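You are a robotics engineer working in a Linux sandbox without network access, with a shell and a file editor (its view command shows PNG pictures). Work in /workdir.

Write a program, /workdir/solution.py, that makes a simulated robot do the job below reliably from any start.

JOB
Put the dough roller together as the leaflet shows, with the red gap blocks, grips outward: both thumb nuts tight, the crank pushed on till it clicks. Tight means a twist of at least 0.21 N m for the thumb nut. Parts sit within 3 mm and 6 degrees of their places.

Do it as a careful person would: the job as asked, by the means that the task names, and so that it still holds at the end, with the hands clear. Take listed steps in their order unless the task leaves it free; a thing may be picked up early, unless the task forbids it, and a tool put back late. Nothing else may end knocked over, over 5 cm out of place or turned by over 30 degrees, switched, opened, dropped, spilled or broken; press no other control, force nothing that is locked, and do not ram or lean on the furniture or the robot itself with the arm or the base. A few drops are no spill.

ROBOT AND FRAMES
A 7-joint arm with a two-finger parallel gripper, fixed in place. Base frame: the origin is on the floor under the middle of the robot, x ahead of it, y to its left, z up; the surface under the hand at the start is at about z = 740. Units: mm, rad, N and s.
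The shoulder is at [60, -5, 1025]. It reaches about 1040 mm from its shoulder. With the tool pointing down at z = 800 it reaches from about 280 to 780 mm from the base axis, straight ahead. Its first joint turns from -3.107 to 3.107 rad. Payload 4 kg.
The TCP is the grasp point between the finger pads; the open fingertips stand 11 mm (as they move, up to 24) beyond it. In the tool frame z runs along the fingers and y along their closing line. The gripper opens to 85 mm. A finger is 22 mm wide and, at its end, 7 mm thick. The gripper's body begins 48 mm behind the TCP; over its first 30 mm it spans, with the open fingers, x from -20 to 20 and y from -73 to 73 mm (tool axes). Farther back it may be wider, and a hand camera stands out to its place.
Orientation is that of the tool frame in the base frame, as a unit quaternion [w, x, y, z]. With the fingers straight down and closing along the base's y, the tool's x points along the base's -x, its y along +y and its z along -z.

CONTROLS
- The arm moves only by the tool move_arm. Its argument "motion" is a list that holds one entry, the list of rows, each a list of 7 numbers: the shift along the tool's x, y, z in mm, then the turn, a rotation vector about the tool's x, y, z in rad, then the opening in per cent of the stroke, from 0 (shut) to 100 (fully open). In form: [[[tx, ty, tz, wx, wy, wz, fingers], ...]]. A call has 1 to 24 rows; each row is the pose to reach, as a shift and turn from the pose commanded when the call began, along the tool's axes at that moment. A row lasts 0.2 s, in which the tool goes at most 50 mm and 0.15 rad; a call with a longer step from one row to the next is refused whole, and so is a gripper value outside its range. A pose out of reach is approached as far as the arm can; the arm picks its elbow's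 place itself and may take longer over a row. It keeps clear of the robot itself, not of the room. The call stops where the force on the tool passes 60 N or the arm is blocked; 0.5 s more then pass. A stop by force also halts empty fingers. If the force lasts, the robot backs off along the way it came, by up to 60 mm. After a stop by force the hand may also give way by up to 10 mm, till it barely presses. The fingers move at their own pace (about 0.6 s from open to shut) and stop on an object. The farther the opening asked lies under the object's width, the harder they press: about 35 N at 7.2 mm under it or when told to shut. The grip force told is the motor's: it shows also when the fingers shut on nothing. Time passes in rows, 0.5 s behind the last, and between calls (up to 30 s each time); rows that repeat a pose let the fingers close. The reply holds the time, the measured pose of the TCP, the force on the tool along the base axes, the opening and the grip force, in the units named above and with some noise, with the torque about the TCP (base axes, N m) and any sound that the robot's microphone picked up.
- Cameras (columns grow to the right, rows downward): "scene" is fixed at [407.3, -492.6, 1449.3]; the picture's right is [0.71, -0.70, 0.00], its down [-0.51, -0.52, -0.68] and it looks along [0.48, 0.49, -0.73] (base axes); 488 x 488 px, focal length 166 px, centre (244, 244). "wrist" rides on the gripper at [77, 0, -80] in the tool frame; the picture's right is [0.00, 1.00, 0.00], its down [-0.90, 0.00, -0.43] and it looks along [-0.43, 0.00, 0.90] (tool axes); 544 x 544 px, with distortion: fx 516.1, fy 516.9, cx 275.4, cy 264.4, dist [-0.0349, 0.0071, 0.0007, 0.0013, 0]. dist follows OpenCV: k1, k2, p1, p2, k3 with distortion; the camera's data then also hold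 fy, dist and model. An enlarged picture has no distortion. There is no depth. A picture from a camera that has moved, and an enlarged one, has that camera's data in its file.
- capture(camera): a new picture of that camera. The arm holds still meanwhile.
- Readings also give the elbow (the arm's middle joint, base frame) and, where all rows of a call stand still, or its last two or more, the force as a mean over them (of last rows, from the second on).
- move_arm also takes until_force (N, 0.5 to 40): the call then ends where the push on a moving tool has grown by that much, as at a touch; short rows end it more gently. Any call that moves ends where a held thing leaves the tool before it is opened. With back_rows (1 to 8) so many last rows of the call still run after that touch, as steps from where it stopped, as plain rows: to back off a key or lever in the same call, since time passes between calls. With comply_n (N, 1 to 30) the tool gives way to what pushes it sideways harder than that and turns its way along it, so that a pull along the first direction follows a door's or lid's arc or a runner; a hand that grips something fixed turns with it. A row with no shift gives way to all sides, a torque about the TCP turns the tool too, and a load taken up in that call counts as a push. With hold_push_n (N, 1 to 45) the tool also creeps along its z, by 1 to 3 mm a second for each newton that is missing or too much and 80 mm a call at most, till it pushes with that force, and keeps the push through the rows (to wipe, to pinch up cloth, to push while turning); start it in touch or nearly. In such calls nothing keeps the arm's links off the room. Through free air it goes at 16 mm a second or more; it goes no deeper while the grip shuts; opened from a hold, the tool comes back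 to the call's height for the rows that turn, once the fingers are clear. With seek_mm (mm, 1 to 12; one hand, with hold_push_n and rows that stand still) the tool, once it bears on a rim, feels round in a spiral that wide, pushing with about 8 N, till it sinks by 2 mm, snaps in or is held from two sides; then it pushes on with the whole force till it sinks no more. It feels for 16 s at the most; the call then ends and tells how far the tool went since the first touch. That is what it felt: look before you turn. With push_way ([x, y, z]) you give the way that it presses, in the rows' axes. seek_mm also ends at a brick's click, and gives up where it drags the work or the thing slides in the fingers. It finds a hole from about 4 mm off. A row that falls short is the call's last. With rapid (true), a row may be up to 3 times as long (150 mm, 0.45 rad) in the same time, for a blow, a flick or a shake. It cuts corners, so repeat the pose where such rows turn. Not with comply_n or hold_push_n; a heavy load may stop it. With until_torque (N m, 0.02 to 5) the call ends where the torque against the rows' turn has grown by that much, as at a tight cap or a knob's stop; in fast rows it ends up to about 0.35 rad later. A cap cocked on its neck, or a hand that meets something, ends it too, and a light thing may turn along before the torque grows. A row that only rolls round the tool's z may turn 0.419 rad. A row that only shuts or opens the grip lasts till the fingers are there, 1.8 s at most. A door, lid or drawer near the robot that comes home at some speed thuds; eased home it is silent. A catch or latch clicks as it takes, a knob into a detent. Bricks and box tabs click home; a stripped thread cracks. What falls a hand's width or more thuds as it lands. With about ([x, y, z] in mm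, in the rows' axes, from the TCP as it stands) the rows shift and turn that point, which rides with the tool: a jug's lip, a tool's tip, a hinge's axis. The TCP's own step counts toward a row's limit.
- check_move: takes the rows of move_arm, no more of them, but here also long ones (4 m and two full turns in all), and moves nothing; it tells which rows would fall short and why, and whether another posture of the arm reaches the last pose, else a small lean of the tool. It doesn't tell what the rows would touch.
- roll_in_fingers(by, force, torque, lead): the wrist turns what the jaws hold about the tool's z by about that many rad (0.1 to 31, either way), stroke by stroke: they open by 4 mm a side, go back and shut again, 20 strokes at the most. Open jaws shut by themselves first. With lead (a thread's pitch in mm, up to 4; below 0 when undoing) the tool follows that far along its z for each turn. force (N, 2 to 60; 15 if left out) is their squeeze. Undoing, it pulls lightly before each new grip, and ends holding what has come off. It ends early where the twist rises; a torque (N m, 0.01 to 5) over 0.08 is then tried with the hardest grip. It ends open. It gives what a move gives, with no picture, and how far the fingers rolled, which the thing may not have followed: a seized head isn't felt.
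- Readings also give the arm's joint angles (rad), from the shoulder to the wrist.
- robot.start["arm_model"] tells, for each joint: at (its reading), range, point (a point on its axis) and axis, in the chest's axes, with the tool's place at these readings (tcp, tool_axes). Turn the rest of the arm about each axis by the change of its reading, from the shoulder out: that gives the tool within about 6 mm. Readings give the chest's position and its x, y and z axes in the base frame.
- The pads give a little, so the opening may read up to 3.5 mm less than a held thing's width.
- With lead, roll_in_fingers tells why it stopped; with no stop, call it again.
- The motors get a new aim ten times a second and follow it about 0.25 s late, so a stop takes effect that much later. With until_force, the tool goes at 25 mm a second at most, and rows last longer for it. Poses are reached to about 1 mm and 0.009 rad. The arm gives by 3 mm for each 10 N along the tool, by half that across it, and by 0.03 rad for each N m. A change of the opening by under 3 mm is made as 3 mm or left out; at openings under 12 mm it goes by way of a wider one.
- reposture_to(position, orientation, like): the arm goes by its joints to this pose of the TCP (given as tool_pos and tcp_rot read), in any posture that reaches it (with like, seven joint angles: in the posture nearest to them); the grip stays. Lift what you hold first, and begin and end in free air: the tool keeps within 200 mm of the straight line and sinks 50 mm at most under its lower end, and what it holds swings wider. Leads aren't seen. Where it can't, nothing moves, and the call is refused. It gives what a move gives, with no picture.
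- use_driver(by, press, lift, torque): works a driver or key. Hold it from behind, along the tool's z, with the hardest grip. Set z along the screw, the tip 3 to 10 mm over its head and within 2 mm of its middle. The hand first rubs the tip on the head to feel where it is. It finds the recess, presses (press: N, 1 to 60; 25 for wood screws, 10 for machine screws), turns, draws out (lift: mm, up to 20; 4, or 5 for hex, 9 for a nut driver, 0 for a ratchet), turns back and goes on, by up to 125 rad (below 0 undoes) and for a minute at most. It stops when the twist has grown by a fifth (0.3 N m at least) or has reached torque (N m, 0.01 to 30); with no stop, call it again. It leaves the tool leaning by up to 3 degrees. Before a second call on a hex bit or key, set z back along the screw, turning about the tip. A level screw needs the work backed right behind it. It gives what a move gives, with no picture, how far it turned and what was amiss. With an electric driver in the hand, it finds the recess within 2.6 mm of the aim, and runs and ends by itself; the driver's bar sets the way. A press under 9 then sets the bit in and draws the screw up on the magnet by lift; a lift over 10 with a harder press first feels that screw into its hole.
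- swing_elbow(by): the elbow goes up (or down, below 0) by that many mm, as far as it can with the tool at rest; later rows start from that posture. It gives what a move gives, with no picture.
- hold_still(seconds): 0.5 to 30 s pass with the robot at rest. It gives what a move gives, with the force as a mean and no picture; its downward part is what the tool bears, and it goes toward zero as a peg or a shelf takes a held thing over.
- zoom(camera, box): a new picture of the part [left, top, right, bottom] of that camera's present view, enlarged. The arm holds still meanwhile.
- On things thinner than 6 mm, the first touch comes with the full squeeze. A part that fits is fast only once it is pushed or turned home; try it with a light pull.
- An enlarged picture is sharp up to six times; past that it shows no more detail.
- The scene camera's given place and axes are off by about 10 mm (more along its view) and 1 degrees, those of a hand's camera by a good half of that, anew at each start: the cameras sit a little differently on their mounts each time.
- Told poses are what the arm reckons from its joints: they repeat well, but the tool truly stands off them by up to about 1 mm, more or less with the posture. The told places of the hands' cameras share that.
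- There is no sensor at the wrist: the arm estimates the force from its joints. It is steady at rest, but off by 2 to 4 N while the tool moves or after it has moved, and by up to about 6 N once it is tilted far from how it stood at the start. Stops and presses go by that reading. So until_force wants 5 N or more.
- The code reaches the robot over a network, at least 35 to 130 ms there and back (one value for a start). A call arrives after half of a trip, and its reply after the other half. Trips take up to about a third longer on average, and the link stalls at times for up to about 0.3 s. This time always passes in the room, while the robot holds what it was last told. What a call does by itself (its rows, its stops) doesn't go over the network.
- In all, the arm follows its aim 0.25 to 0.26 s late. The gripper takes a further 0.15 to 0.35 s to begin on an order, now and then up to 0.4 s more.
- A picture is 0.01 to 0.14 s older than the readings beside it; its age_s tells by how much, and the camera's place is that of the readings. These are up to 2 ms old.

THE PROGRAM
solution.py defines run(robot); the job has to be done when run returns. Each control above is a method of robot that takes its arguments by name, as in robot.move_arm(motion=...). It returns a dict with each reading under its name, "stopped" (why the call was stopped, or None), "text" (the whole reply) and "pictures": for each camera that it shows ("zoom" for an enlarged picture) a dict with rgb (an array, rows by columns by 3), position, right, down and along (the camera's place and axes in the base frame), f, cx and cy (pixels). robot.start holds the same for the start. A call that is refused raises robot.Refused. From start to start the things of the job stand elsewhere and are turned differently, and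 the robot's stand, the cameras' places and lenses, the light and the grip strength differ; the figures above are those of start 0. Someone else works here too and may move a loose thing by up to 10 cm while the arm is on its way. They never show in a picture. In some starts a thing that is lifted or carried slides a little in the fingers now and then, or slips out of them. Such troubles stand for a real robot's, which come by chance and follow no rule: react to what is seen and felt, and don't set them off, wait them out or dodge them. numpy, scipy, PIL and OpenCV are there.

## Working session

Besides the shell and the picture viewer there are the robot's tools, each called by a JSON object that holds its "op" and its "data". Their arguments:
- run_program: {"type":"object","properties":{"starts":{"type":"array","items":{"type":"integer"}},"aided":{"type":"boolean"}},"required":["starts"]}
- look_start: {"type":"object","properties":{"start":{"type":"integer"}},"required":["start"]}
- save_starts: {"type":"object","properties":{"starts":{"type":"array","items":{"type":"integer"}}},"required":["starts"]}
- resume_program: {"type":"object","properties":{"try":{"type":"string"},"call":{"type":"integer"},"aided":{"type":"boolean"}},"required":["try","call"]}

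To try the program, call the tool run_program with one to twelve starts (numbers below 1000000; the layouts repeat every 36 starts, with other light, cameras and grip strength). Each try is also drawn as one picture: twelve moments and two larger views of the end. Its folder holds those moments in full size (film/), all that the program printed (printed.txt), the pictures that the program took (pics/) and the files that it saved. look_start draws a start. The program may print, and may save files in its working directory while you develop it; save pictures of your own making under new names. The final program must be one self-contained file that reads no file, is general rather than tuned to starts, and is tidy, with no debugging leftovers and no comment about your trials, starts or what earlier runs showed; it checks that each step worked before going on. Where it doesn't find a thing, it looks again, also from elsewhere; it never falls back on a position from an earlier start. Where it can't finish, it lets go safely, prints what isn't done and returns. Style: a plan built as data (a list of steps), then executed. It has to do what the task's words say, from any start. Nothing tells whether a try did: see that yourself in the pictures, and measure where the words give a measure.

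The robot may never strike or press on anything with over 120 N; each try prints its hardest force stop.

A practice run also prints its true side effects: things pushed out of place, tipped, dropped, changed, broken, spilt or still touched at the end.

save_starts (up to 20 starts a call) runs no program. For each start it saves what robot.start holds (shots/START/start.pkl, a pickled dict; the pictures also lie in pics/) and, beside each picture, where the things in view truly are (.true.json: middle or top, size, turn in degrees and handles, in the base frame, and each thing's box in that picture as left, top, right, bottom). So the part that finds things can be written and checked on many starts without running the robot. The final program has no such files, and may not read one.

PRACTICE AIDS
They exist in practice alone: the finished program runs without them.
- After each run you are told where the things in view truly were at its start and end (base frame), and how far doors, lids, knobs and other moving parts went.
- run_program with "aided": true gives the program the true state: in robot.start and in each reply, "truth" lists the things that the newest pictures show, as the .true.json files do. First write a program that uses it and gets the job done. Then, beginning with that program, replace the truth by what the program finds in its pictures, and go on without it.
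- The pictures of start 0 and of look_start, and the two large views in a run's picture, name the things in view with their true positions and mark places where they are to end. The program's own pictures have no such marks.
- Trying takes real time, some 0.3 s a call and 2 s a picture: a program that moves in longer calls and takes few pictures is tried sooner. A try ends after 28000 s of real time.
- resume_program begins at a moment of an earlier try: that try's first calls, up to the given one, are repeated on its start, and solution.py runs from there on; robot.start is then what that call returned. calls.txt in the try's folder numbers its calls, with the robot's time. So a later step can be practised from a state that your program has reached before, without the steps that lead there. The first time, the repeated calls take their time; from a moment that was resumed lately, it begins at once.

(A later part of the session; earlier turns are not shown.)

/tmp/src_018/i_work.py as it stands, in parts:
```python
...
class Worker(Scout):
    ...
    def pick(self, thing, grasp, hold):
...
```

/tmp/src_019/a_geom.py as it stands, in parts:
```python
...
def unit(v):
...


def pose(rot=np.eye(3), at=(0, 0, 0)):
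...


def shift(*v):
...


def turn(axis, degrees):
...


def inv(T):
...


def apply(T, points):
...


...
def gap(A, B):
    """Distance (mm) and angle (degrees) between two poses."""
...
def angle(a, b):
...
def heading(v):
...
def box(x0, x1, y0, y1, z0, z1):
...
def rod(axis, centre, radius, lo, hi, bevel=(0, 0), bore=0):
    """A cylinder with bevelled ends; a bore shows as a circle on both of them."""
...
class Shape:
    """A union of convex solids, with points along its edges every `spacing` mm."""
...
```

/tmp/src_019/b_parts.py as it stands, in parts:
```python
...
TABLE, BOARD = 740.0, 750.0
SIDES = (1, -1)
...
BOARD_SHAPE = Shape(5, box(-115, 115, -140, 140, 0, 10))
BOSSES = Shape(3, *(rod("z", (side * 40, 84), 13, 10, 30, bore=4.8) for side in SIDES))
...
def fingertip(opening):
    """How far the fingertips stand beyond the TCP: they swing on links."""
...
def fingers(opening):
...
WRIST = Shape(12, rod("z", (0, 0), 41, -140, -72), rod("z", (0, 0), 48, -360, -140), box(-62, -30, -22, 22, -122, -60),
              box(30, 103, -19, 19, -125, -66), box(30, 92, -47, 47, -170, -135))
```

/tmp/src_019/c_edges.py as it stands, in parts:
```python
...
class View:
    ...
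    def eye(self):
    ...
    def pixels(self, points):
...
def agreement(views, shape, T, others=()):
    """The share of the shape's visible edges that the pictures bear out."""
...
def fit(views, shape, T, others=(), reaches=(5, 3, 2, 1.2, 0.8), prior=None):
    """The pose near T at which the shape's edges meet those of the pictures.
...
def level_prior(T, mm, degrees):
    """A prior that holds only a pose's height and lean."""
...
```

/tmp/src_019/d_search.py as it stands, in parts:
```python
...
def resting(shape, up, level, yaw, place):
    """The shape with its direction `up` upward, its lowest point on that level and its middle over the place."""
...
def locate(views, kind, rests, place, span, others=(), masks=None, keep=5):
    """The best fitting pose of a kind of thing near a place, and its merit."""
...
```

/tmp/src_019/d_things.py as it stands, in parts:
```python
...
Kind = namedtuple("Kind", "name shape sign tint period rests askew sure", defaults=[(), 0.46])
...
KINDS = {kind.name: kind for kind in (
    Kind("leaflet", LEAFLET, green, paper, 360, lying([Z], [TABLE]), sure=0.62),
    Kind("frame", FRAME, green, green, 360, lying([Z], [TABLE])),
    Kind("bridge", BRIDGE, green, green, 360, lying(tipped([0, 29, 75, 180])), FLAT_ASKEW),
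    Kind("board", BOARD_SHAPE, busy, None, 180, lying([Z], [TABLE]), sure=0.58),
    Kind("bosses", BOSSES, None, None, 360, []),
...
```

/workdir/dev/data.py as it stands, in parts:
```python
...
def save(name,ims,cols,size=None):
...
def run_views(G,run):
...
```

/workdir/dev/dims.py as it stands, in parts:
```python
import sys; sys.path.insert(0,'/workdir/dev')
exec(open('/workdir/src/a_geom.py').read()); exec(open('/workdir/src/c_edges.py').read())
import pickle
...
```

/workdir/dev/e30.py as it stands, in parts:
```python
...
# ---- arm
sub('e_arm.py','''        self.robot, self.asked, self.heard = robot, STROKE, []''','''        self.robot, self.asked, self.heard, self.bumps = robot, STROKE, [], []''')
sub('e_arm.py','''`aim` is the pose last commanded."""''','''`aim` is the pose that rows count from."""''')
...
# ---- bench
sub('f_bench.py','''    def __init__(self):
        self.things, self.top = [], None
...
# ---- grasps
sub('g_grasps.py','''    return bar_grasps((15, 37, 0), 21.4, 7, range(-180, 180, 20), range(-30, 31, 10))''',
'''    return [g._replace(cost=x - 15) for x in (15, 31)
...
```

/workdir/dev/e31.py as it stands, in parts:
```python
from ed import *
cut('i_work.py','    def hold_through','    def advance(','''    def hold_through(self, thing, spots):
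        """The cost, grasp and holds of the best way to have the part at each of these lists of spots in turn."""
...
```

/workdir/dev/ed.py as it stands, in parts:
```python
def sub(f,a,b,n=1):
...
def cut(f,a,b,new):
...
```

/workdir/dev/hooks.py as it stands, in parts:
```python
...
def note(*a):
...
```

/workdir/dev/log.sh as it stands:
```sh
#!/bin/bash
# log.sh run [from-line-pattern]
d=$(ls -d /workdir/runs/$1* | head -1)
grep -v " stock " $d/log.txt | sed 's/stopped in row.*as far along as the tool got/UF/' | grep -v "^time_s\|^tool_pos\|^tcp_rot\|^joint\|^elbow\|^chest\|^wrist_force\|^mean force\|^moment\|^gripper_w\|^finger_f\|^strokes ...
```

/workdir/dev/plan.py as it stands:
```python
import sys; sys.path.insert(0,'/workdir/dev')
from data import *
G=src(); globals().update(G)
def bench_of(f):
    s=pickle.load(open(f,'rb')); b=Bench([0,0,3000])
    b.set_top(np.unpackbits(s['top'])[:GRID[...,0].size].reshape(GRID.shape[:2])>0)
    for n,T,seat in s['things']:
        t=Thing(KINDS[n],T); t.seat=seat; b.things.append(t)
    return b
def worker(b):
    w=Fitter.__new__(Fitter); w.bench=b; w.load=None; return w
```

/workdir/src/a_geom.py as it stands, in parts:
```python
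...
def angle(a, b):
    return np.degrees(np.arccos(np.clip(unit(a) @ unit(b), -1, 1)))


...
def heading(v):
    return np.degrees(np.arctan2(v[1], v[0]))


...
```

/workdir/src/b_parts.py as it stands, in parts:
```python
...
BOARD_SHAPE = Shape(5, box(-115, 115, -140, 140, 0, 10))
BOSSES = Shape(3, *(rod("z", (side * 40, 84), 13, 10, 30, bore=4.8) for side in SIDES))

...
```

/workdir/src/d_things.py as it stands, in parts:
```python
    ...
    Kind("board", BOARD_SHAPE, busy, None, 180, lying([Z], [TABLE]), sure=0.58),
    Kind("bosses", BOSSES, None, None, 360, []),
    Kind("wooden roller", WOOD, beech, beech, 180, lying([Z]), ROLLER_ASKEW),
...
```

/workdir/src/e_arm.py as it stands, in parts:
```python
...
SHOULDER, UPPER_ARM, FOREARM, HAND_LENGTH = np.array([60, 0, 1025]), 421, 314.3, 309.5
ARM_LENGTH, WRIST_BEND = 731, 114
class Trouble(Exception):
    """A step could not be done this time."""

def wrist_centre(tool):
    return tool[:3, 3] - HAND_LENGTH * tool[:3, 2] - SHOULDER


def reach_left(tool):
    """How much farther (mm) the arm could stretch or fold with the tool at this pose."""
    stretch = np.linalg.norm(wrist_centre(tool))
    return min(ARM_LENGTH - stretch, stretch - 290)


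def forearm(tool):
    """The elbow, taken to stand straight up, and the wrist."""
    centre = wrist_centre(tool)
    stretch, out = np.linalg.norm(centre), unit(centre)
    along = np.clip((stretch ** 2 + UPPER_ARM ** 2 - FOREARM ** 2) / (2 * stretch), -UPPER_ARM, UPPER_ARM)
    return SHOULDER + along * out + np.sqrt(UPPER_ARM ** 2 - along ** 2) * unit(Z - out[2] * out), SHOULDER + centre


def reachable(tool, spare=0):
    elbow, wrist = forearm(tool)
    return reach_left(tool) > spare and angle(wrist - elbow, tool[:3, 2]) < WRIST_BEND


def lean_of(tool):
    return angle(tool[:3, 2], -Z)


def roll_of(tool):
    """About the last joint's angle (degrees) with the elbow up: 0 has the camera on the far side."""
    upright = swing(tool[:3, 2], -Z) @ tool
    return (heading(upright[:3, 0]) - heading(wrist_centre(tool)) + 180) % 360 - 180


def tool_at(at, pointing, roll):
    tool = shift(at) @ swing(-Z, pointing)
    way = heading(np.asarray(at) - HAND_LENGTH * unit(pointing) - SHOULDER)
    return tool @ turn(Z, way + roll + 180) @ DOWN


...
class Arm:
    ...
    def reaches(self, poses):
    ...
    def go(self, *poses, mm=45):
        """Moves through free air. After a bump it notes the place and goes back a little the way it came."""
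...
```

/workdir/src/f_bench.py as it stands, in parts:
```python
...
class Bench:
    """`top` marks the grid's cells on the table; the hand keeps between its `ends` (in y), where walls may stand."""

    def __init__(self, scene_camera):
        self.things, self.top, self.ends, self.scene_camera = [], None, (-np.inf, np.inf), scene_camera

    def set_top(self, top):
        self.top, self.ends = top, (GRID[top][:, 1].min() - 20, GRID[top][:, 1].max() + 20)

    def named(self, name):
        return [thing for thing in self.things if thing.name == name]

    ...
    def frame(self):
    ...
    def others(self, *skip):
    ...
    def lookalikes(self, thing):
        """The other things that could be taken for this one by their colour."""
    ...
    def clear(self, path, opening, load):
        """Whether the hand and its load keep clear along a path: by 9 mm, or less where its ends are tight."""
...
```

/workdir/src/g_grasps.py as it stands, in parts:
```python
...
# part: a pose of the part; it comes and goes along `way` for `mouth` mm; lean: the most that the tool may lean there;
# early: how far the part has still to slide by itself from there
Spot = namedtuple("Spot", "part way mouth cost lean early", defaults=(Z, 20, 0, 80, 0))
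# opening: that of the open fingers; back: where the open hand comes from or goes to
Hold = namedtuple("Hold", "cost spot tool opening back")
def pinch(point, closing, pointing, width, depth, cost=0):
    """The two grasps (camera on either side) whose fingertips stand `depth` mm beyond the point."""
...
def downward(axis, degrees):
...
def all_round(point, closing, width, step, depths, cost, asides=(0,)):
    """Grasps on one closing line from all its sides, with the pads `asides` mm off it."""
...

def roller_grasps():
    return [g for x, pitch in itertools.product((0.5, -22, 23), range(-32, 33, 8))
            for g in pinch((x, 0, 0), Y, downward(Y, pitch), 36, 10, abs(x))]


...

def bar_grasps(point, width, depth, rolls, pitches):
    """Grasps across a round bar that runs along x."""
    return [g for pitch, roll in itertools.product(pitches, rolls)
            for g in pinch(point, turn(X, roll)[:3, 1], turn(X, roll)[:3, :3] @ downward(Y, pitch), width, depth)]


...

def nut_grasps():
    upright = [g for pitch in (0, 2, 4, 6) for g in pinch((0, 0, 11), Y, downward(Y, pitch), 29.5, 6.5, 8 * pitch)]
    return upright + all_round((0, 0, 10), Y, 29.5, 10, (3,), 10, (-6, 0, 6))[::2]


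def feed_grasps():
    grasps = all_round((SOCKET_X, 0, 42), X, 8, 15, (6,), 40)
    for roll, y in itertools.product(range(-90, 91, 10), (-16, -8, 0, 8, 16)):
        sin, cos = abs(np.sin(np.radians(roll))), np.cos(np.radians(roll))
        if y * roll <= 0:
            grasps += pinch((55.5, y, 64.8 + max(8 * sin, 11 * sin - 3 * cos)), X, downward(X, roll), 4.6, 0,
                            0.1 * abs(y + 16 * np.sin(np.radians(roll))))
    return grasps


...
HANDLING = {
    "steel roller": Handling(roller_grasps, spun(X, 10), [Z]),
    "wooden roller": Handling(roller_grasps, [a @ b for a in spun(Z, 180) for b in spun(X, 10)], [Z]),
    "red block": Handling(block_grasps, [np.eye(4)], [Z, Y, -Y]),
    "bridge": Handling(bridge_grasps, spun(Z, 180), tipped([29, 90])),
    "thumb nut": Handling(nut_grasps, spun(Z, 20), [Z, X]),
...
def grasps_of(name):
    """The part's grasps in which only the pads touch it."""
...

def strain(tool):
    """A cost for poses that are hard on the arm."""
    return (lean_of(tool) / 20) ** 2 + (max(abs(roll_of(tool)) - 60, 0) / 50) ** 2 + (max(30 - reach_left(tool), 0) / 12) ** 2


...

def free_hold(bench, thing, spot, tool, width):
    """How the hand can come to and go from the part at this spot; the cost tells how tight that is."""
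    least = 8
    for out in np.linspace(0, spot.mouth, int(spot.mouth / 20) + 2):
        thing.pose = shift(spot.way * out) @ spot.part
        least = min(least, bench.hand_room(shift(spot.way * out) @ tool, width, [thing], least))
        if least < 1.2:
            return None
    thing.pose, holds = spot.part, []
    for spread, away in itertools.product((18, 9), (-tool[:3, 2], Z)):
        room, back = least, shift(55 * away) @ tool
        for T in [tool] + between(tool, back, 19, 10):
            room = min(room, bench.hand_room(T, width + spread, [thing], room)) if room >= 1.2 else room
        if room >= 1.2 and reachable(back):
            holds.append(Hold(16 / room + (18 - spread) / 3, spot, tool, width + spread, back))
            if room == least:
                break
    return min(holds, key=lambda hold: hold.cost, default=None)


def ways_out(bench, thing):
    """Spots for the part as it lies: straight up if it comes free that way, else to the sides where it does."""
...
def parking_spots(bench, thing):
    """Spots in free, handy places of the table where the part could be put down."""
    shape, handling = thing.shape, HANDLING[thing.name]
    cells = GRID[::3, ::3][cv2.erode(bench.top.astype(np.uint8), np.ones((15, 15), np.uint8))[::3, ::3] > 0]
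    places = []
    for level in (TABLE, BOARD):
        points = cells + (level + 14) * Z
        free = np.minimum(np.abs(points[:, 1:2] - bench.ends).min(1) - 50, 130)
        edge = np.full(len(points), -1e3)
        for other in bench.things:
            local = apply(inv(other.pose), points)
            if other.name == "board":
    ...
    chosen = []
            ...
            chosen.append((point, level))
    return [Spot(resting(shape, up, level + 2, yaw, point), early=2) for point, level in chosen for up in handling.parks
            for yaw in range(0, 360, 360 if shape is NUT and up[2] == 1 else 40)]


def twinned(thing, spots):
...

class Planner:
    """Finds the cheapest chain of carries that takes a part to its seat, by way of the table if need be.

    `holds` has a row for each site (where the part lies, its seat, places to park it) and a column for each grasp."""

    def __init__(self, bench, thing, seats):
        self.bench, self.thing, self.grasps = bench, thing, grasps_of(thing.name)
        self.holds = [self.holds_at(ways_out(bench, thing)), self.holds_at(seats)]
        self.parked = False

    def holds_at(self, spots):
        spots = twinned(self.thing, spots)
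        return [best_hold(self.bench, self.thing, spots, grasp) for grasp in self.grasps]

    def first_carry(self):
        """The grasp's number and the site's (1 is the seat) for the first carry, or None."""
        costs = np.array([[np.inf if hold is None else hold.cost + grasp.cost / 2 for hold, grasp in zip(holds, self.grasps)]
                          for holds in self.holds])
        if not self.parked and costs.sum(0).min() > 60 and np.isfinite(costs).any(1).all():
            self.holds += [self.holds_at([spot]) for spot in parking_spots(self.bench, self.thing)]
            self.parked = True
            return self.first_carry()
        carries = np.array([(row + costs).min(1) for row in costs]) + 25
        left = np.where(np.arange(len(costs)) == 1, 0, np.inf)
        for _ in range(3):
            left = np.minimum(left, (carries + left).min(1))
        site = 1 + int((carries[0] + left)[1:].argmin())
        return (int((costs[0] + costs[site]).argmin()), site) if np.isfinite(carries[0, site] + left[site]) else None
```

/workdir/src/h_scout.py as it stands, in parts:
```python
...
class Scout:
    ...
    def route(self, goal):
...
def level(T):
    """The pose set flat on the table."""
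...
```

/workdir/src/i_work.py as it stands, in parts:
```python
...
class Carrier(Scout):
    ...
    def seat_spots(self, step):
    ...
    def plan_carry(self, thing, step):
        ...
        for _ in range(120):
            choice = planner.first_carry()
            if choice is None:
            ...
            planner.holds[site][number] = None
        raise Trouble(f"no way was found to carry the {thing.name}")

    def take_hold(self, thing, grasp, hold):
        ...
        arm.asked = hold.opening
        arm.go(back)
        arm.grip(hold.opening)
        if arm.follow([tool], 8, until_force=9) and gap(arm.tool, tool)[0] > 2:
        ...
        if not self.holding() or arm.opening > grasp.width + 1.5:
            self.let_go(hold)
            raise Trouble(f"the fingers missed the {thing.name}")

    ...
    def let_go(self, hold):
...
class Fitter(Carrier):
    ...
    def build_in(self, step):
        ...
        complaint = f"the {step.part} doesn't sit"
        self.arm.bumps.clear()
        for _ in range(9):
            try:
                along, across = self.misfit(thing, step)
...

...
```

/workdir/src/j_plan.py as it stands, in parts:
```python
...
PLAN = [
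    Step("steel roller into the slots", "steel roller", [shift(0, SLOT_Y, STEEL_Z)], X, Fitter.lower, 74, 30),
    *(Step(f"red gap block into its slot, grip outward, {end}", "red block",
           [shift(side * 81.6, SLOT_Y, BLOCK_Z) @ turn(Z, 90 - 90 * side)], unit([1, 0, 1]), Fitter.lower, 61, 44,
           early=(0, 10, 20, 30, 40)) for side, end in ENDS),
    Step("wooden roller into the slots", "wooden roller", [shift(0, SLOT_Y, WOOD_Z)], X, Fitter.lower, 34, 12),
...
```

```bash
cd /workdir; for r in 36 41 52; do echo == $r; W=190 dev/log.sh 020_start$r | awk '/STEP red/{p=1} p' | head -24; done; echo == 58;  W=190 dev/log.sh 020_start58 | awk '/STEP wooden/{p=1} p' | head -24
```

```text
== 36
  65   111s c41 STEP red gap block into its slot, grip outward, crank side 
  71   118s c43 inspect red block 0.76 <557.7 123.0 750.2 yaw170 tilt88>
  74   118s c89 plan red block site 78 width 32 cost 9.00 5.21 2.49 lean 6.21 10.00 roll 72.25 77.29 early 2 open 50 50 tries 0
  78   154s c89 before grasp 0.86 [-1.1 0.6 -0.1 | -0.0 -0.4 -0.7]
  82   161s c89 gripped 32.40 37.50 [-0.9 0.3 0.1] [-0.0 -0.0 -0.5 | 0.4 0.1 -0.1]
  83   163s c89 lifted 32.40 [-1.0 0.4 -1.3]
  86   165s c89 TROUBLE stopped in row 7: the held thing left the tool <641.5 42.0 829.4 yaw74 tilt172>
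  95   175s c92 inspect red block 0.34 <626.7 37.6 763.5 yaw-35 tilt90>
 104   186s c94 find again red block 0.70 <641.1 11.9 755.8 yaw-26 tilt88>
 110   193s c97 inspect red block 0.76 <641.3 13.0 757.0 yaw99 tilt90>
 110   193s c128 TROUBLE no way was found to carry the red block <663.1 35.3 916.1 yaw31 tilt180>
 116   227s c131 inspect red block 0.76 <641.2 13.3 755.8 yaw-13 tilt89>
 116   227s c164 TROUBLE no way was found to carry the red block <647.8 -19.9 916.8 yaw-58 tilt180>
 122   261s c167 inspect red block 0.76 <641.1 13.3 755.7 yaw-15 tilt89>
 122   261s c199 TROUBLE no way was found to carry the red block <663.8 35.9 915.2 yaw32 tilt180>
 128   295s c201 inspect red block 0.75 <641.0 13.1 755.7 yaw-11 tilt89>
 128   295s c231 TROUBLE no way was found to carry the red block <647.9 -19.6 914.5 yaw-58 tilt180>
 134   329s c234 inspect red block 0.76 <641.1 13.3 755.9 yaw-12 tilt89>
 134   329s c263 TROUBLE no way was found to carry the red block <663.9 35.9 915.6 yaw31 tilt180>
 140   364s c266 inspect red block 0.73 <641.1 13.1 755.2 yaw-10 tilt89>
 140   364s c296 TROUBLE no way was found to carry the red block <647.5 -19.9 915.7 yaw-59 tilt180>
 146   398s c298 inspect red block 0.77 <641.0 13.3 755.6 yaw-11 tilt89>
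 146   398s c329 TROUBLE no way was found to carry the red block <663.5 36.0 914.2 yaw32 tilt180>
 152   432s c331 inspect red block 0.75 <641.3 13.0 755.9 yaw-14 tilt89>
== 41
  66   119s c53 STEP red gap block into its slot, grip outward, crank side 
  72   125s c56 inspect red block 0.80 <607.0 61.5 750.1 yaw44 tilt90>
  72   125s c58 TROUBLE no way was found to carry the red block <620.9 6.4 925.9 yaw-85 tilt180>
  78   134s c60 inspect red block 0.78 <607.4 61.2 749.7 yaw44 tilt89>
  78   134s c61 TROUBLE no way was found to carry the red block <662.1 55.3 917.0 yaw5 tilt180>
  84   141s c64 inspect red block 0.81 <607.5 61.4 750.1 yaw44 tilt90>
  84   141s c65 TROUBLE no way was found to carry the red block <612.8 96.0 916.6 yaw95 tilt180>
  90   150s c68 inspect red block 0.78 <607.6 61.2 749.9 yaw44 tilt90>
  90   150s c69 TROUBLE no way was found to carry the red block <662.5 55.3 917.2 yaw5 tilt180>
  96   158s c72 inspect red block 0.80 <607.6 61.4 750.1 yaw44 tilt90>
  96   158s c74 TROUBLE no way was found to carry the red block <613.7 96.4 916.6 yaw95 tilt180>
 102   167s c77 inspect red block 0.79 <607.6 61.3 750.2 yaw44 tilt90>
 102   167s c78 TROUBLE no way was found to carry the red block <661.9 55.6 917.3 yaw5 tilt180>
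 108   176s c81 inspect red block 0.75 <607.6 61.3 750.0 yaw44 tilt90>
 108   176s c82 TROUBLE no way was found to carry the red block <612.5 95.4 916.8 yaw96 tilt179>
 114   184s c85 inspect red block 0.75 <607.8 61.5 750.3 yaw44 tilt90>
 114   184s c86 TROUBLE no way was found to carry the red block <662.0 54.9 916.3 yaw5 tilt180>
 120   192s c89 inspect red block 0.80 <607.2 61.4 750.0 yaw44 tilt90>
 120   192s c90 TROUBLE no way was found to carry the red block <620.9 7.1 916.7 yaw-84 tilt180>
== 52
  65   118s c58 STEP red gap block into its slot, grip outward, crank side 
  71   124s c60 inspect red block 0.75 <474.3 66.1 756.4 yaw117 tilt91>
  71   124s c98 TROUBLE no way was found to carry the red block <517.3 62.0 935.5 yaw8 tilt180>
  77   158s c101 inspect red block 0.79 <474.5 66.1 757.6 yaw117 tilt92>
  77   158s c138 TROUBLE no way was found to carry the red block <486.7 15.1 935.5 yaw-83 tilt180>
  83   193s c140 inspect red block 0.80 <474.5 66.1 757.8 yaw117 tilt93>
  83   193s c180 TROUBLE no way was found to carry the red block <518.2 61.0 936.5 yaw7 tilt180>
  89   227s c182 inspect red block 0.77 <474.3 66.3 756.9 yaw116 tilt92>
  89   227s c220 TROUBLE no way was found to carry the red block <487.2 16.0 937.1 yaw-83 tilt180>
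  95   261s c223 inspect red block 0.77 <474.2 66.3 756.6 yaw116 tilt92>
  95   261s c259 TROUBLE no way was found to carry the red block <518.0 60.7 935.6 yaw7 tilt180>
 101   296s c261 inspect red block 0.81 <474.5 66.0 757.3 yaw115 tilt93>
 101   296s c298 TROUBLE no way was found to carry the red block <486.3 15.6 935.0 yaw-83 tilt180>
 107   330s c300 inspect red block 0.80 <474.5 66.0 757.6 yaw116 tilt93>
 107   330s c336 TROUBLE no way was found to carry the red block <517.7 60.8 936.1 yaw7 tilt180>
 113   364s c339 inspect red block 0.80 <474.3 66.2 757.4 yaw116 tilt93>
 113   364s c379 TROUBLE no way was found to carry the red block <487.5 15.9 935.3 yaw-83 tilt180>
 119   399s c381 inspect red block 0.82 <474.7 65.8 757.8 yaw117 tilt93>
 119   399s c420 TROUBLE no way was found to carry the red block <518.0 60.6 936.0 yaw7 tilt180>
== 58
 158   265s c96 STEP wooden roller into the slots 
 164   271s c96 inspect wooden roller 0.66 <679.7 -327.3 767.0 yaw92 tilt1>
 167   271s c100 plan wooden roller site 1 width 36 cost 22.00 5.66 2.41 lean 13.24 12.81 roll -51.74 7.31 early 0 open 54 54 tries 0
 170   279s c100 before grasp 0.78 [0.2 0.3 0.4 | -0.2 -0.0 0.1]
 174   286s c100 gripped 42.00 35.80 [-0.9 -1.1 -1.2] [-0.1 -0.2 0.5 | 0.1 -0.1 -0.1]
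 177   290s c100 TROUBLE the fingers missed the wooden roller <669.0 -359.4 833.7 yaw-86 tilt167>
 183   295s c101 inspect wooden roller 0.72 <680.2 -327.1 767.9 yaw92 tilt0>
 186   295s c105 plan wooden roller site 1 width 36 cost 22.00 4.63 2.41 lean 12.83 12.81 roll -51.91 7.31 early 0 open 54 54 tries 0
 189   303s c105 before grasp 0.80 [-0.1 -0.1 0.1 | 0.2 0.0 0.0]
 193   310s c105 gripped 39.60 37.70 [-2.5 0.3 1.8] [0.4 -0.6 1.8 | 0.2 0.1 -0.5]
 196   315s c105 TROUBLE the fingers missed the wooden roller <669.5 -359.1 833.7 yaw-86 tilt167>
 202   320s c106 inspect wooden roller 0.71 <681.2 -327.2 768.0 yaw92 tilt10>
 205   320s c110 plan wooden roller site 1 width 36 cost 22.00 4.48 2.41 lean 12.63 12.81 roll -52.02 7.31 early 0 open 54 54 tries 0
 208   328s c110 before grasp 0.79 [-0.3 -0.3 -0.1 | 0.2 0.0 0.0]
 212   335s c110 gripped 43.20 37.50 [1.9 -1.2 -3.1] [-0.3 -0.2 -0.4 | 0.2 -0.1 -0.3]
 215   340s c110 TROUBLE the fingers missed the wooden roller <670.9 -359.6 833.8 yaw-86 tilt167>
 221   345s c111 inspect wooden roller 0.71 <681.1 -327.4 767.7 yaw93 tilt10>
 224   345s c115 plan wooden roller site 1 width 36 cost 22.00 4.58 2.41 lean 12.43 12.81 roll -52.04 7.31 early 0 open 54 54 tries 0
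 227   354s c115 before grasp 0.81 [-0.3 -0.1 0.0 | 0.2 0.0 -0.1]
 231   361s c115 gripped 42.80 36.80 [1.0 -0.9 -1.0] [-0.6 0.1 0.5 | 0.6 -0.0 0.1]
 234   365s c115 TROUBLE the fingers missed the wooden roller <672.1 -360.1 834.3 yaw-86 tilt167>
 240   370s c116 inspect wooden roller 0.70 <681.0 -327.4 768.1 yaw93 tilt0>
 243   370s c119 plan wooden roller site 1 width 36 cost 22.00 4.46 2.41 lean 12.74 12.81 roll -51.86 7.31 early 0 open 54 54 tries 0
 246   378s c119 before grasp 0.81 [-0.2 -0.3 -0.2 | 0.2 0.0 -0.1]
```

```bash
cd /workdir && cat > dev/t25.py <<'E'
from plan import *
V,cam,st=run_views(G,'019_start2')
b=bench_of(sorted(glob.glob('/workdir/runs/019_start2/state*.pkl'))[0])
B=b.named('bosses')[0].pose; vs=[V[c] for c in (143,146,149,322,319)]
T=level(B); T=fit(vs,BOARD_SHAPE,T,(),(8,5,3,2,1),level_prior(T,0.3,0.1)); print(B[:3,3],T[:3,3],heading(T[:3,0]),agreement(vs,BOARD_SHAPE,T))
for n in ('steel roller','wooden roller'): print(n,(inv(T)@b.named(n)[0].pose)[:3].round(1))
ims=[]
for v,z in ((V[322],10),(V[319],10),(V[146],10)):
    g=np.stack(np.meshgrid(np.arange(-70,70,0.2),np.arange(-130,10,0.2),[z]),-1)[:,:,0]
    im=cv2.remap(np.ascontiguousarray(v.rgb),v.pixels(apply(T,g)).astype(np.float32),None,cv2.INTER_CUBIC)
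    for k in range(0,700,50): im[k,::4]=(255,0,255); im[::4,k]=(255,0,255)
    print('eye',apply(inv(T),v.eye).round())
    ims.append(im)
save('/tmp/m.jpg',ims,3)
E
cd dev && python t25.py
```

```text
[ 568.80364178 -389.56190797  741.79847684] [ 570.25422066 -387.22351241  740.00469256] -88.7289425305164 0.04310905938534705
steel roller [[-1.  -0.   0.  12.8]
 [ 0.  -1.  -0.  93.1]
 [ 0.  -0.   1.  27.7]]
wooden roller [[-1.  -0.  -0.  12.1]
 [ 0.  -1.  -0.  18.4]
 [-0.  -0.   1.  27. ]]
eye [ 32.  16. 429.]
eye [ 158. -223.  406.]
eye [126.  21. 412.]
```

View /tmp/m.jpg

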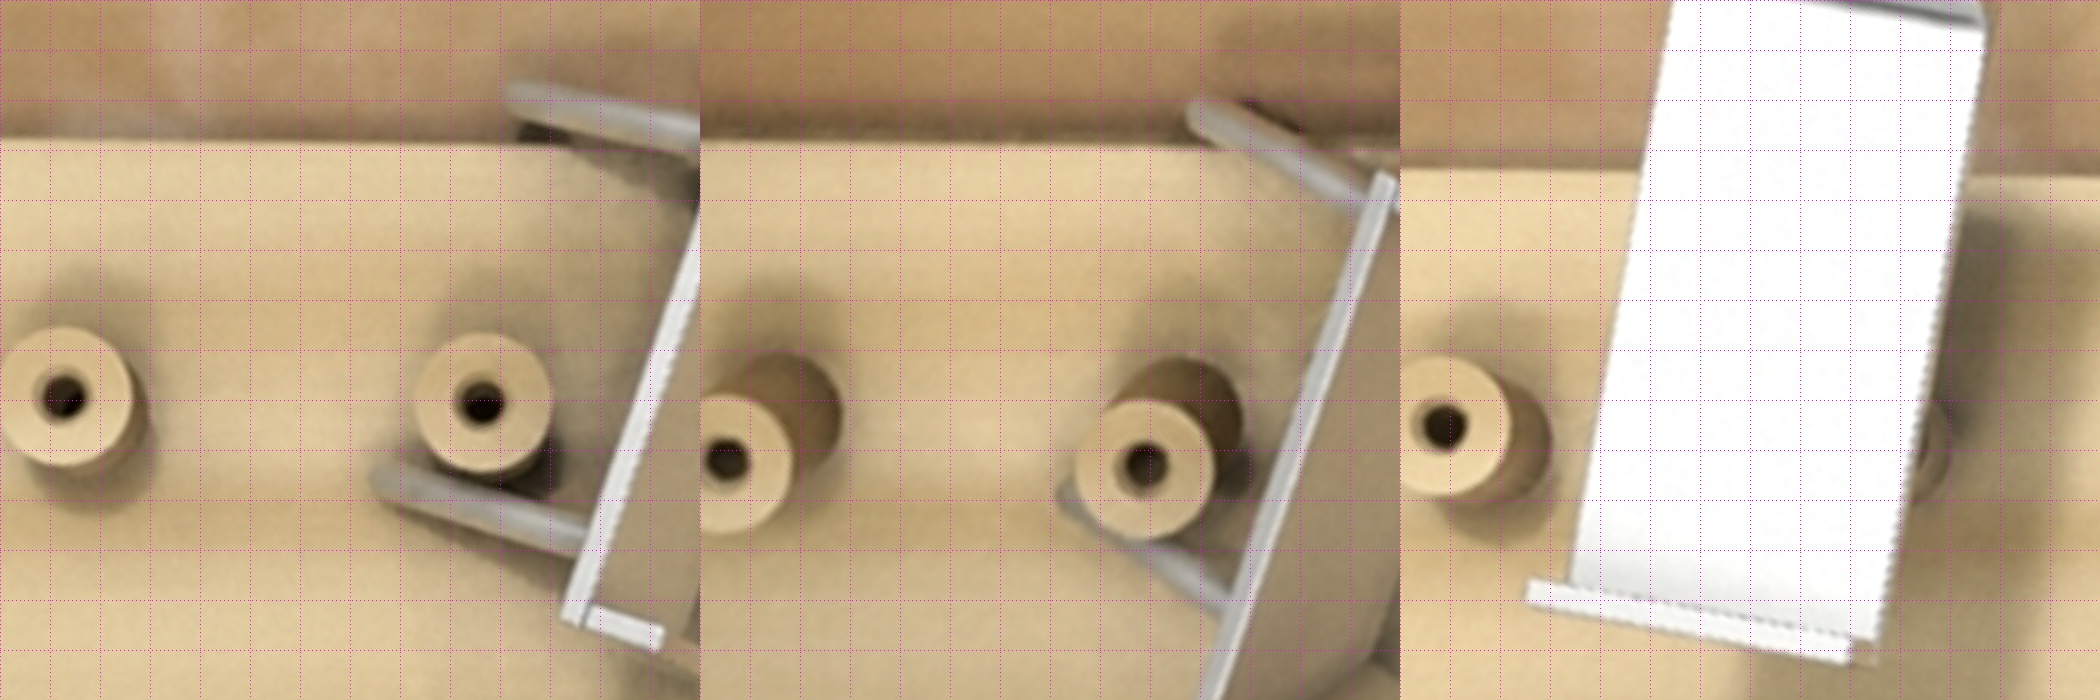

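```bash
cd /workdir && cat > dev/t25.py <<'E'
from plan import *
V,cam,st=run_views(G,'019_start2')
b=bench_of(sorted(glob.glob('/workdir/runs/019_start2/state*.pkl'))[0])
vs=[V[c] for c in (143,146,149)]
s,T=locate(vs,KINDS['board'],KINDS['board'].rests,np.array([615,-370,745.]),30); print(s)
T=level(T)
if T[0,1]>0: T=T@turn(Z,180)
T=fit(vs,BOARD_SHAPE,T,(),(5,3,2,1),level_prior(T,0.3,0.1)); print(T[:3,3],heading(T[:3,0]),agreement(vs,BOARD_SHAPE,T))
print(apply(inv(T),[634.7,-381,768.2]))
ims=[]
for v,z in ((V[143],10),(V[146],10),(V[149],10),(V[137],10),(V[140],10),(V[322],10)):
    g=np.stack(np.meshgrid(np.arange(-60,60,0.2),np.arange(-120,10,0.2),[z]),-1)[:,:,0]
    im=cv2.remap(np.ascontiguousarray(v.rgb),v.pixels(apply(T,g)).astype(np.float32),None,cv2.INTER_CUBIC)
    for k in range(0,600,50): im[k,::4]=(255,0,255); im[::4,k]=(255,0,255)
    print('eye',apply(inv(T),v.eye).round())
    ims.append(im)
save('/tmp/m.jpg',ims,3)
E
cd dev && python t25.py
```

```text
0.6281093610959233
[ 615.21823306 -371.49181834  739.69211675] 92.06950537984316 0.5896519939541353
[-10.19682927 -19.12129008  28.51394584]
eye [ 84. -74. 399.]
eye [-141.   27.  412.]
eye [ -1. 199. 389.]
eye [-143.   45.  273.]
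eye [ 15. -81. 271.]
eye [-46.  30. 429.]
```

View /tmp/m.jpg

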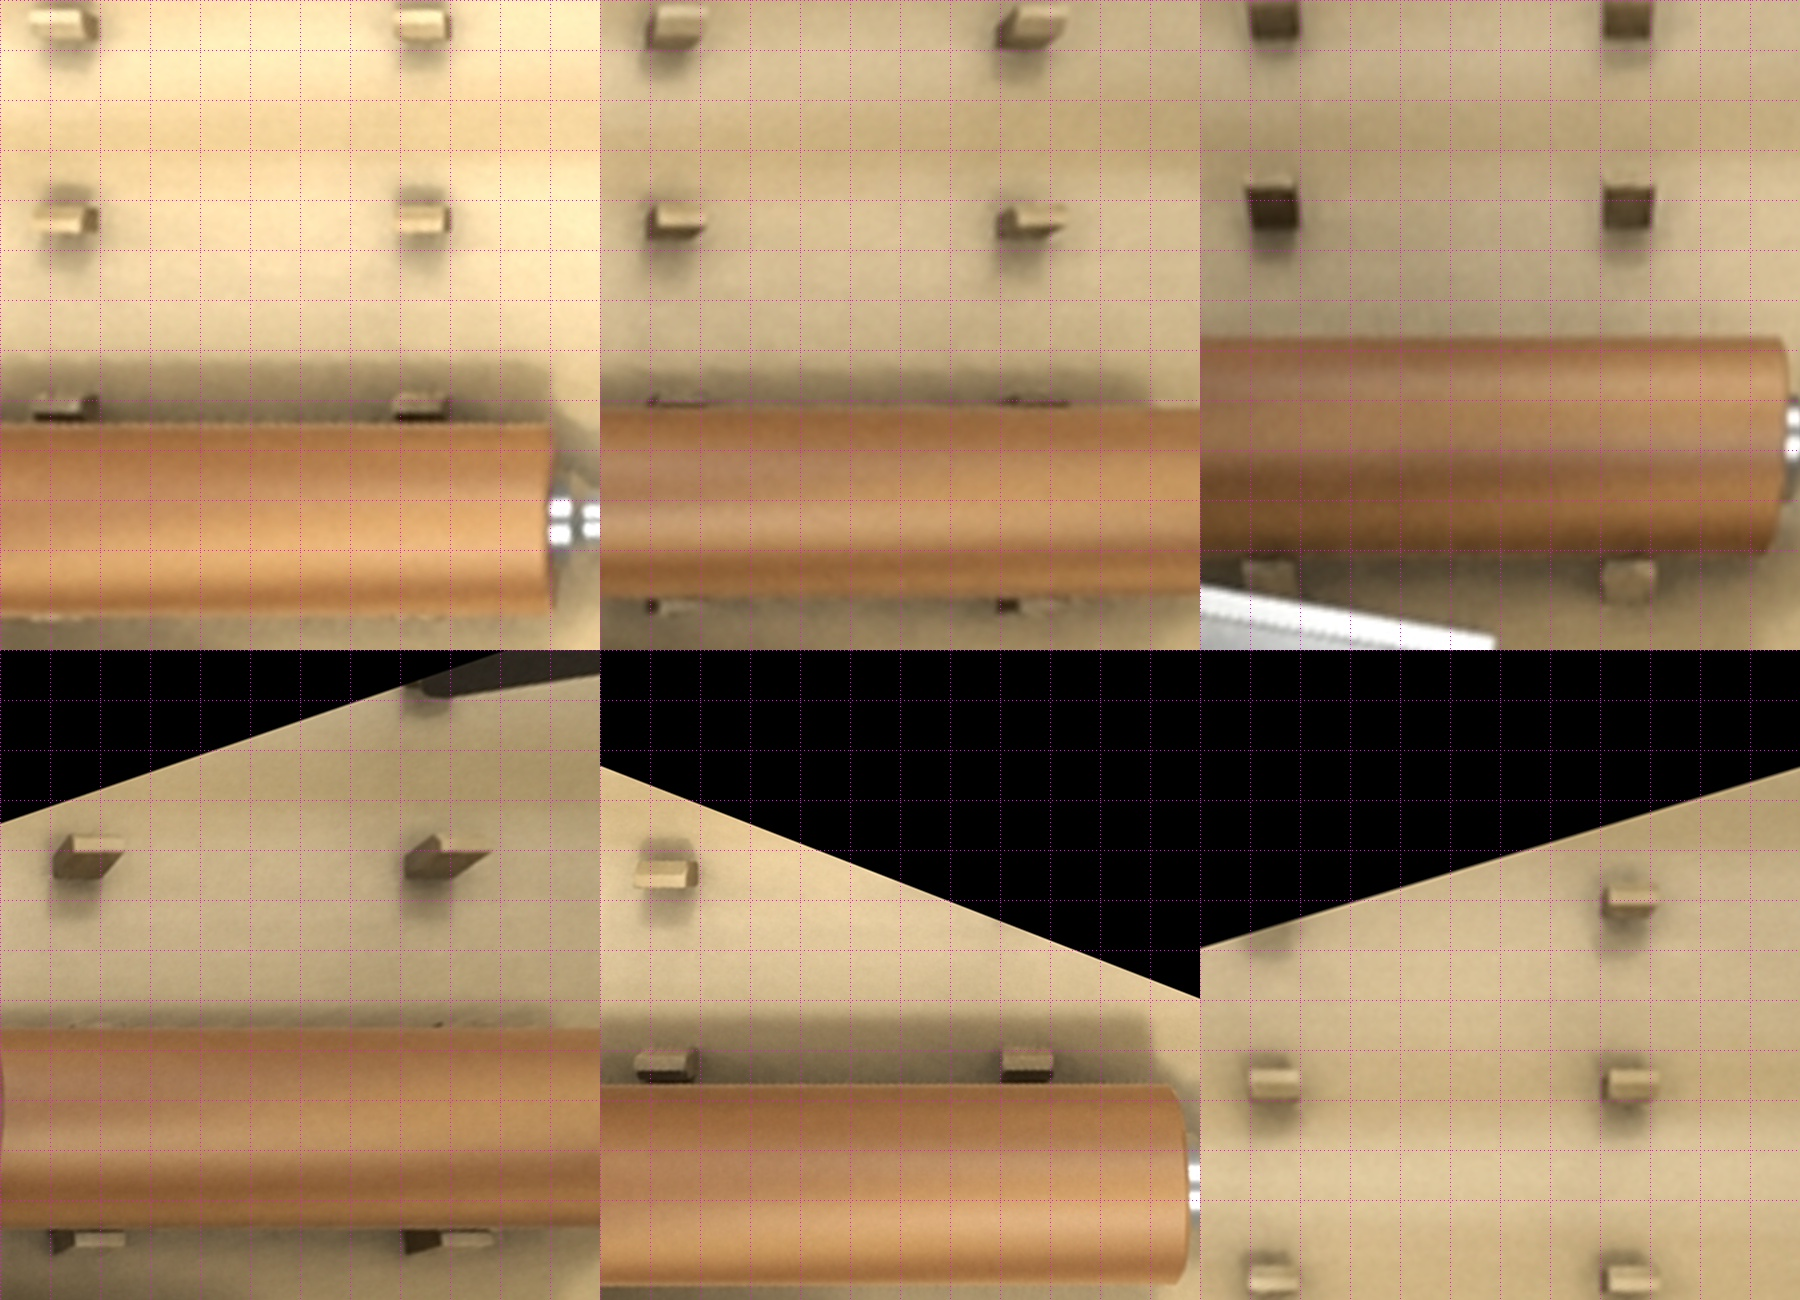

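```bash
cd /workdir && cat > dev/e32.py <<'E'
from ed import *
sub('a_geom.py','np.clip(unit(a) @ unit(b), -1, 1)','np.clip((unit(a) * unit(b)).sum(-1), -1, 1)')
sub('a_geom.py','np.arctan2(v[1], v[0])','np.arctan2(v[..., 1], v[..., 0])')
sub('b_parts.py','''BOSSES = Shape(3, *(rod("z", (side * 40, 84), 13, 10, 30, bore=4.8) for side in SIDES))''',
'''CRADLES = Shape(3, *(rod("z", (side * 40, 84), 13, 10, 30) for side in SIDES),
                *(box(x - 5.5, x + 5.5, y - 3, y + 3, 10, 22) for x in (-45, 25) for y in (-113, -75, -38, 0)))
STEEL_CRADLE = (-10, -94, 28)''')
sub('d_things.py','Kind("bosses", BOSSES, None, None, 360, [])','Kind("cradles", CRADLES, None, None, 360, [])')
cut('e_arm.py','def wrist_centre','def tool_at','''def wrist_centre(tool):
    return tool[..., :3, 3] - HAND_LENGTH * tool[..., :3, 2] - SHOULDER


def reach_left(tool):
    """How much farther (mm) the arm could stretch or fold with the tool at this pose."""
    stretch = np.linalg.norm(wrist_centre(tool), axis=-1)
    return np.minimum(ARM_LENGTH - stretch, stretch - 290)


def forearm(tool):
    """The elbow, taken to stand straight up, and the wrist."""
    centre = wrist_centre(tool)
    stretch, out = np.linalg.norm(centre, axis=-1, keepdims=True), unit(centre)
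    along = np.clip((stretch ** 2 + UPPER_ARM ** 2 - FOREARM ** 2) / (2 * stretch), -UPPER_ARM, UPPER_ARM)
    return SHOULDER + along * out + np.sqrt(UPPER_ARM ** 2 - along ** 2) * unit(Z - out[..., 2:] * out), SHOULDER + centre


def reachable(tool, spare=0):
    elbow, wrist = forearm(tool)
    return (reach_left(tool) > spare) & (angle(wrist - elbow, tool[..., :3, 2]) < WRIST_BEND)


def lean_of(tool):
    return angle(tool[..., :3, 2], -Z)


def roll_of(tool):
    """About the last joint's angle (degrees) with the elbow up: 0 has the camera on the far side."""
    x, z = tool[..., :3, 0], tool[..., :3, 2]
    upright = x + (z - Z) * x[..., 2:] / np.maximum(1 - z[..., 2:], 1e-6)
    return (heading(upright) - heading(wrist_centre(tool)) + 180) % 360 - 180


''')
sub('f_bench.py','''        self.things, self.top, self.ends, self.scene_camera = [], None, (-np.inf, np.inf), scene_camera
''','''        self.things, self.top, self.ends, self.scene_camera = [], None, (-np.inf, np.inf), scene_camera
        self.missed = []
''')
sub('f_bench.py','''    """`top` marks the grid's cells on the table; the hand keeps between its `ends` (in y), where walls may stand."""''',
'''    """`top` marks the grid's cells on the table; the hand keeps between its `ends` (in y), where walls may stand.

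    `missed` lists the poses of the tool at which a grasp has failed."""''')
# grasps
sub('g_grasps.py','''# early: how far the part has still to slide by itself from there
Spot = namedtuple("Spot", "part way mouth cost lean early", defaults=(Z, 20, 0, 80, 0))''','''# early: how far the part has still to slide by itself from there; floor: a level that the hand has to stay over
Spot = namedtuple("Spot", "part way mouth cost lean early floor", defaults=(Z, 20, 0, 80, 0, TABLE))''')
cut('g_grasps.py','def roller_grasps','def bar_grasps','''def face_grasps(closing, low, high, cost):
    """Grasps on two opposite faces of a box; the less of them the pads cover, the more they cost."""
    size, middle = np.subtract(high, low), np.add(high, low) / 2
    face = np.array(list(itertools.product(*(np.arange(0.5, s) - s / 2 for s in np.where(closing, 1, size)))))
    grasps = []
    for grasp in all_round(middle, closing, size @ closing, 15, (-2.5, 2, 6), 0, (-10, -5, 0, 5, 10)):
        x, _, z = apply(inv(grasp.tool), middle + face).T
        covered = ((np.abs(x) < 10.5) & (z < fingertip(grasp.width) - 0.5)).sum()
        if covered > 28:
            grasps.append(grasp._replace(cost=cost + 1500 / covered))
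    return grasps


def roller_grasps():
    return [g for x, pitch, depth in itertools.product((0.5, -12, 13, -24, 25), range(-32, 33, 8), (10, 4))
            for g in pinch((x, 0, 0), Y, downward(Y, pitch), 36, depth, abs(x) + 4 * (10 - depth))]


def block_grasps():
    grasps = []
    for pitch, out in itertools.product(range(-20, 71, 10), (0, 3.5)):
        sin, cos = np.sin(np.radians(pitch)), np.cos(np.radians(pitch))
        z = 12 + 7 * abs(sin)
        x = 5.5 + out + (11 * cos if pitch >= 0 else (11 - (27.9 - z) * sin) / cos)
        grasps += pinch((x, 0, z), Y, downward(Y, pitch), 14, 0, 1.5 * out)
    tab = (3.4, -7, 11), (16, 7, 27.9)
    faces = [(X, (-16, -7, 11), (16, 7, 22.1), -3), (Y, *tab, 8), (Z, *tab, 14), (Y, (0, -9.9, 0.3), (3.4, 9.9, 27.9), 10),
             (Z, (-13.2, -6, 0), (3.4, 6, 27.9), 8)]
    return grasps + [g for face in faces for g in face_grasps(*face)]


''')
cut('g_grasps.py','def nut_grasps','def feed_grasps','''def nut_grasps():
    upright = [g for pitch in (0, 2, 4, 6) for g in pinch((0, 0, 11), Y, downward(Y, pitch), 29.5, 6.5, 8 * pitch)]
    on_faces = [g for depth in (-2, 3, 8) for g in pinch((0, 0, 7.5), Z, X, 15, depth, 30 - depth)]
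    on_rim = [all_round((0, 0, 10), Y, 29.5, 10, (depth,), cost, (-6, 0, 6))[::2] for depth, cost in ((3, 14), (-1.5, 50))]
    return upright + on_faces + sum(on_rim, [])


''')
sub('g_grasps.py','[np.eye(4)], [Z, Y, -Y]),','[np.eye(4)], [Z, Y, -Y, X]),')
cut('g_grasps.py','def strain','def free_hold','''def strain(spot, tool):
    """A cost for poses of the tool at a spot that are hard on the arm; endless for those out of reach."""
    lean, roll = lean_of(tool), np.abs(roll_of(tool))
    able = (lean < spot.lean) & (roll < 166) & reachable(tool) & reachable(shift(spot.way * spot.mouth) @ tool)
    cost = (lean / 20) ** 2 + (np.maximum(roll - 60, 0) / 50) ** 2 + (np.maximum(30 - reach_left(tool), 0) / 12) ** 2
    return np.where(able, spot.cost + cost, np.inf)


def best_hold(bench, thing, spots, grasp):
    """The best way to have the part in this grasp at any of the spots, or None."""
    options = []
    for spot in spots:
        tool = spot.part @ grasp.tool
        if lean_of(tool) < spot.lean:
            missed = sum(max(gap(tool, T)) < 12 for T in bench.missed)
            options.append((float(strain(spot, tool)) + 50 * missed, spot, tool))
    best, lay = Hold(np.inf, None, None, None, None), thing.pose
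    for cost, spot, tool in sorted(options, key=lambda option: option[0]):
        if cost + 2 < best.cost:
            hold = free_hold(bench, thing, spot, tool, grasp.width)
            if hold is not None and cost + hold.cost < best.cost:
                best = hold._replace(cost=cost + hold.cost)
    thing.pose = lay
    return best if best.spot else None


''')
sub('g_grasps.py','''Spot(resting(shape, up, level + 2, yaw, point), early=2) for point, level in chosen for up in handling.parks
            for yaw in''','''Spot(resting(shape, up, level + 2, yaw, point), early=2, floor=level) for point, level in chosen
            for up in handling.parks for yaw in''')
cut('g_grasps.py','class Planner',None,'''class Planner:
    """Finds the cheapest chain of carries that takes a part to its seat, by way of the table if need be.

    `costs` has a row for each site (where the part lies, its seat, places to park it) and a column for each grasp.
    An entry is a hopeful guess till a chain needs it; then its hold is worked out and kept in `holds`."""

    def __init__(self, bench, thing, seats):
        self.bench, self.thing, self.grasps, self.holds = bench, thing, grasps_of(thing.name), {}
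        sites = [ways_out(bench, thing), seats, *([spot] for spot in parking_spots(bench, thing))]
        self.sites = [twinned(thing, spots) for spots in sites]
        tools = np.array([g.tool for g in self.grasps])
        hands = np.array([apply(g.tool, np.vstack([fingers(g.width).corners, WRIST.corners])) for g in self.grasps])

        def guess(spot):
            room = np.minimum((hands @ spot.part[2, :3]).min(1) + spot.part[2, 3] - spot.floor, 8)
            return np.where(room < 1.2, np.inf, strain(spot, spot.part @ tools) + 16 / np.maximum(room, 1))

        self.costs = np.array([np.min([guess(spot) for spot in spots], 0) for spots in self.sites])
        self.costs += [g.cost / 2 for g in self.grasps]

    def cheapest_chain(self):
        """Pairs of site and grasp, two for each carry."""
        left = np.where(np.arange(len(self.sites)) == 1, 0, np.inf)
        for _ in range(4):
            onward = (self.costs[1:] + left[1:, None]).min(0)
            left = np.minimum(left, (self.costs + onward).min(1) + 30)
        chain, site = [], 0
        while site != 1 and np.isfinite(left[site]):
            number = int((self.costs[site] + onward).argmin())
            chain += [(site, number), (1 + int((self.costs[1:, number] + left[1:]).argmin()), number)]
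            site = chain[-1][0]
        return chain

    def first_carry(self):
        """The first two pairs of the cheapest chain that can be done; none if there is no such chain."""
        while True:
            chain = self.cheapest_chain()
            unknown = next((pair for pair in chain if pair not in self.holds), None)
            if unknown is None:
                return chain[:2]
            grasp = self.grasps[unknown[1]]
            hold = self.holds[unknown] = best_hold(self.bench, self.thing, self.sites[unknown[0]], grasp)
            self.costs[unknown] = np.inf if hold is None else hold.cost + grasp.cost / 2
''')
cut('i_work.py','            choice = planner.first_carry()','        raise Trouble(f"no way was found','''            carry = planner.first_carry()
            if not carry:
                break
            grasp, (pick, put) = planner.grasps[carry[0][1]], (planner.holds[pair] for pair in carry)
            lifted, poised = (shift(hold.spot.way * hold.spot.mouth) @ hold.tool for hold in (pick, put))
            there = self.route(pick.back)
            way = None if there is None else sum(there, []) + [pick.tool, lifted]
            if way is None or not arm.reaches(way):
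                planner.costs[carry[0]] = np.inf
                continue
            routes = bench.routes(lifted, roll_of(lifted), poised, grasp.width, (thing, inv(grasp.tool)))
            if any(arm.reaches(way + sum(legs, []) + [put.tool]) for legs in itertools.islice(routes, 3)):
                note("plan", thing.name, "site", carry[1][0], "width", grasp.width, "cost", float(grasp.cost), pick.cost, put.cost, "lean", lean_of(pick.tool), lean_of(put.tool), "roll", roll_of(pick.tool), roll_of(put.tool), "early", put.spot.early, "open", pick.opening, put.opening, "tries", _, len(planner.holds), "chain", len(planner.cheapest_chain()) // 2)  # dev
                return grasp, pick, put, carry[1][0] == 1
            planner.costs[carry[1]] = np.inf
''')
sub('i_work.py','''            arm.go(back)
            raise Trouble(f"the hand met''','''            self.bench.missed.append(tool)
            arm.go(back)
            raise Trouble(f"the hand met''')
sub('i_work.py','''            self.let_go(hold)
            raise Trouble(f"the fingers missed''','''            self.bench.missed.append(tool)
            self.let_go(hold)
            raise Trouble(f"the fingers missed''')
sub('i_work.py','''        self.arm.bumps.clear()
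''','''        self.arm.bumps.clear()
        bench.missed.clear()
''')
E
cd dev && python e32.py && sed -i 's/for n,T,seat in s\[.things.\]:/for n,T,seat in [(n.replace("bosses","cradles"),T,q) for n,T,q in s["things"]]:/' plan.py hooks.py && cat > t26.py <<'E'
from plan import *
import time
t=time.time(); print({n:len(grasps_of(n)) for n in HANDLING},time.time()-t)
def chain(b,thing,step):
    w=worker(b); t=time.time(); p=Planner(b,thing,w.seat_spots(step)); t1=time.time(); p.first_carry(); ch=p.cheapest_chain()
    return [(s,p.grasps[g].width,round(p.grasps[g].cost),round(p.holds[s,g].cost),round(lean_of(p.holds[s,g].tool))) for s,g in ch],len(p.holds),round(t1-t,1),round(time.time()-t1,1)
for run,call in (('020_start41',72),('020_start52',71),('020_start36',110)):
    V,cam,st=run_views(G,run); b=bench_of(sorted(glob.glob(f'/workdir/runs/{run}/state*.pkl'))[1])
    th=min(b.named('red block'),key=lambda t:np.linalg.norm(t.middle-b.frame.middle))
    vs=[V[c] for c in V if call-4<=c<=call]
    pl={'020_start36':[628,16,756]}.get(run,th.middle)
    s,th.pose=locate(vs,th.kind,th.kind.rests,np.array(pl,float),22,b.others(th),b.lookalikes(th))
    print(run,s,th.pose[2,:3].round(2)); 
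    for k in (1,2): print(chain(b,th,PLAN[k]))
E
python t26.py
```

```text
{'steel roller': 180, 'wooden roller': 180, 'red block': 2180, 'bridge': 336, 'thumb nut': 230, 'feed table': 144, 'crank': 416} 1.481818437576294
020_start41 0.8027434824068997 [ 0.06  1.   -0.01]
([(0, np.float64(32.0), 35, 11, 31), (78, np.float64(32.0), 35, 12, 60), (78, 14, 0, 2, 10), (1, 14, 0, 5, 10)], 169, 0.3, 0.6)
([(0, np.float64(32.0), 35, 11, 31), (78, np.float64(32.0), 35, 12, 60), (78, 14, 0, 2, 10), (1, 14, 0, 5, 10)], 30, 0.3, 0.2)
020_start52 0.7496268203165388 [-1.   -0.   -0.03]
([(0, np.float64(27.9), 24, 14, 30), (47, np.float64(27.9), 24, 16, 60), (47, np.float64(32.0), 8, 5, 15), (1, np.float64(32.0), 8, 24, 75)], 181, 0.3, 1.0)
([(0, np.float64(27.9), 24, 14, 30), (50, np.float64(27.9), 24, 16, 60), (50, np.float64(32.0), 8, 8, 30), (1, np.float64(32.0), 8, 20, 60)], 221, 0.3, 1.1)
020_start36 0.7548985824568993 [ 1.   -0.01 -0.01]
([(0, np.float64(14.0), 22, 10, 15), (1, np.float64(14.0), 22, 21, 75)], 63, 0.3, 0.2)
([(0, np.float64(14.0), 22, 10, 15), (1, np.float64(14.0), 22, 19, 75)], 56, 0.3, 0.2)
```

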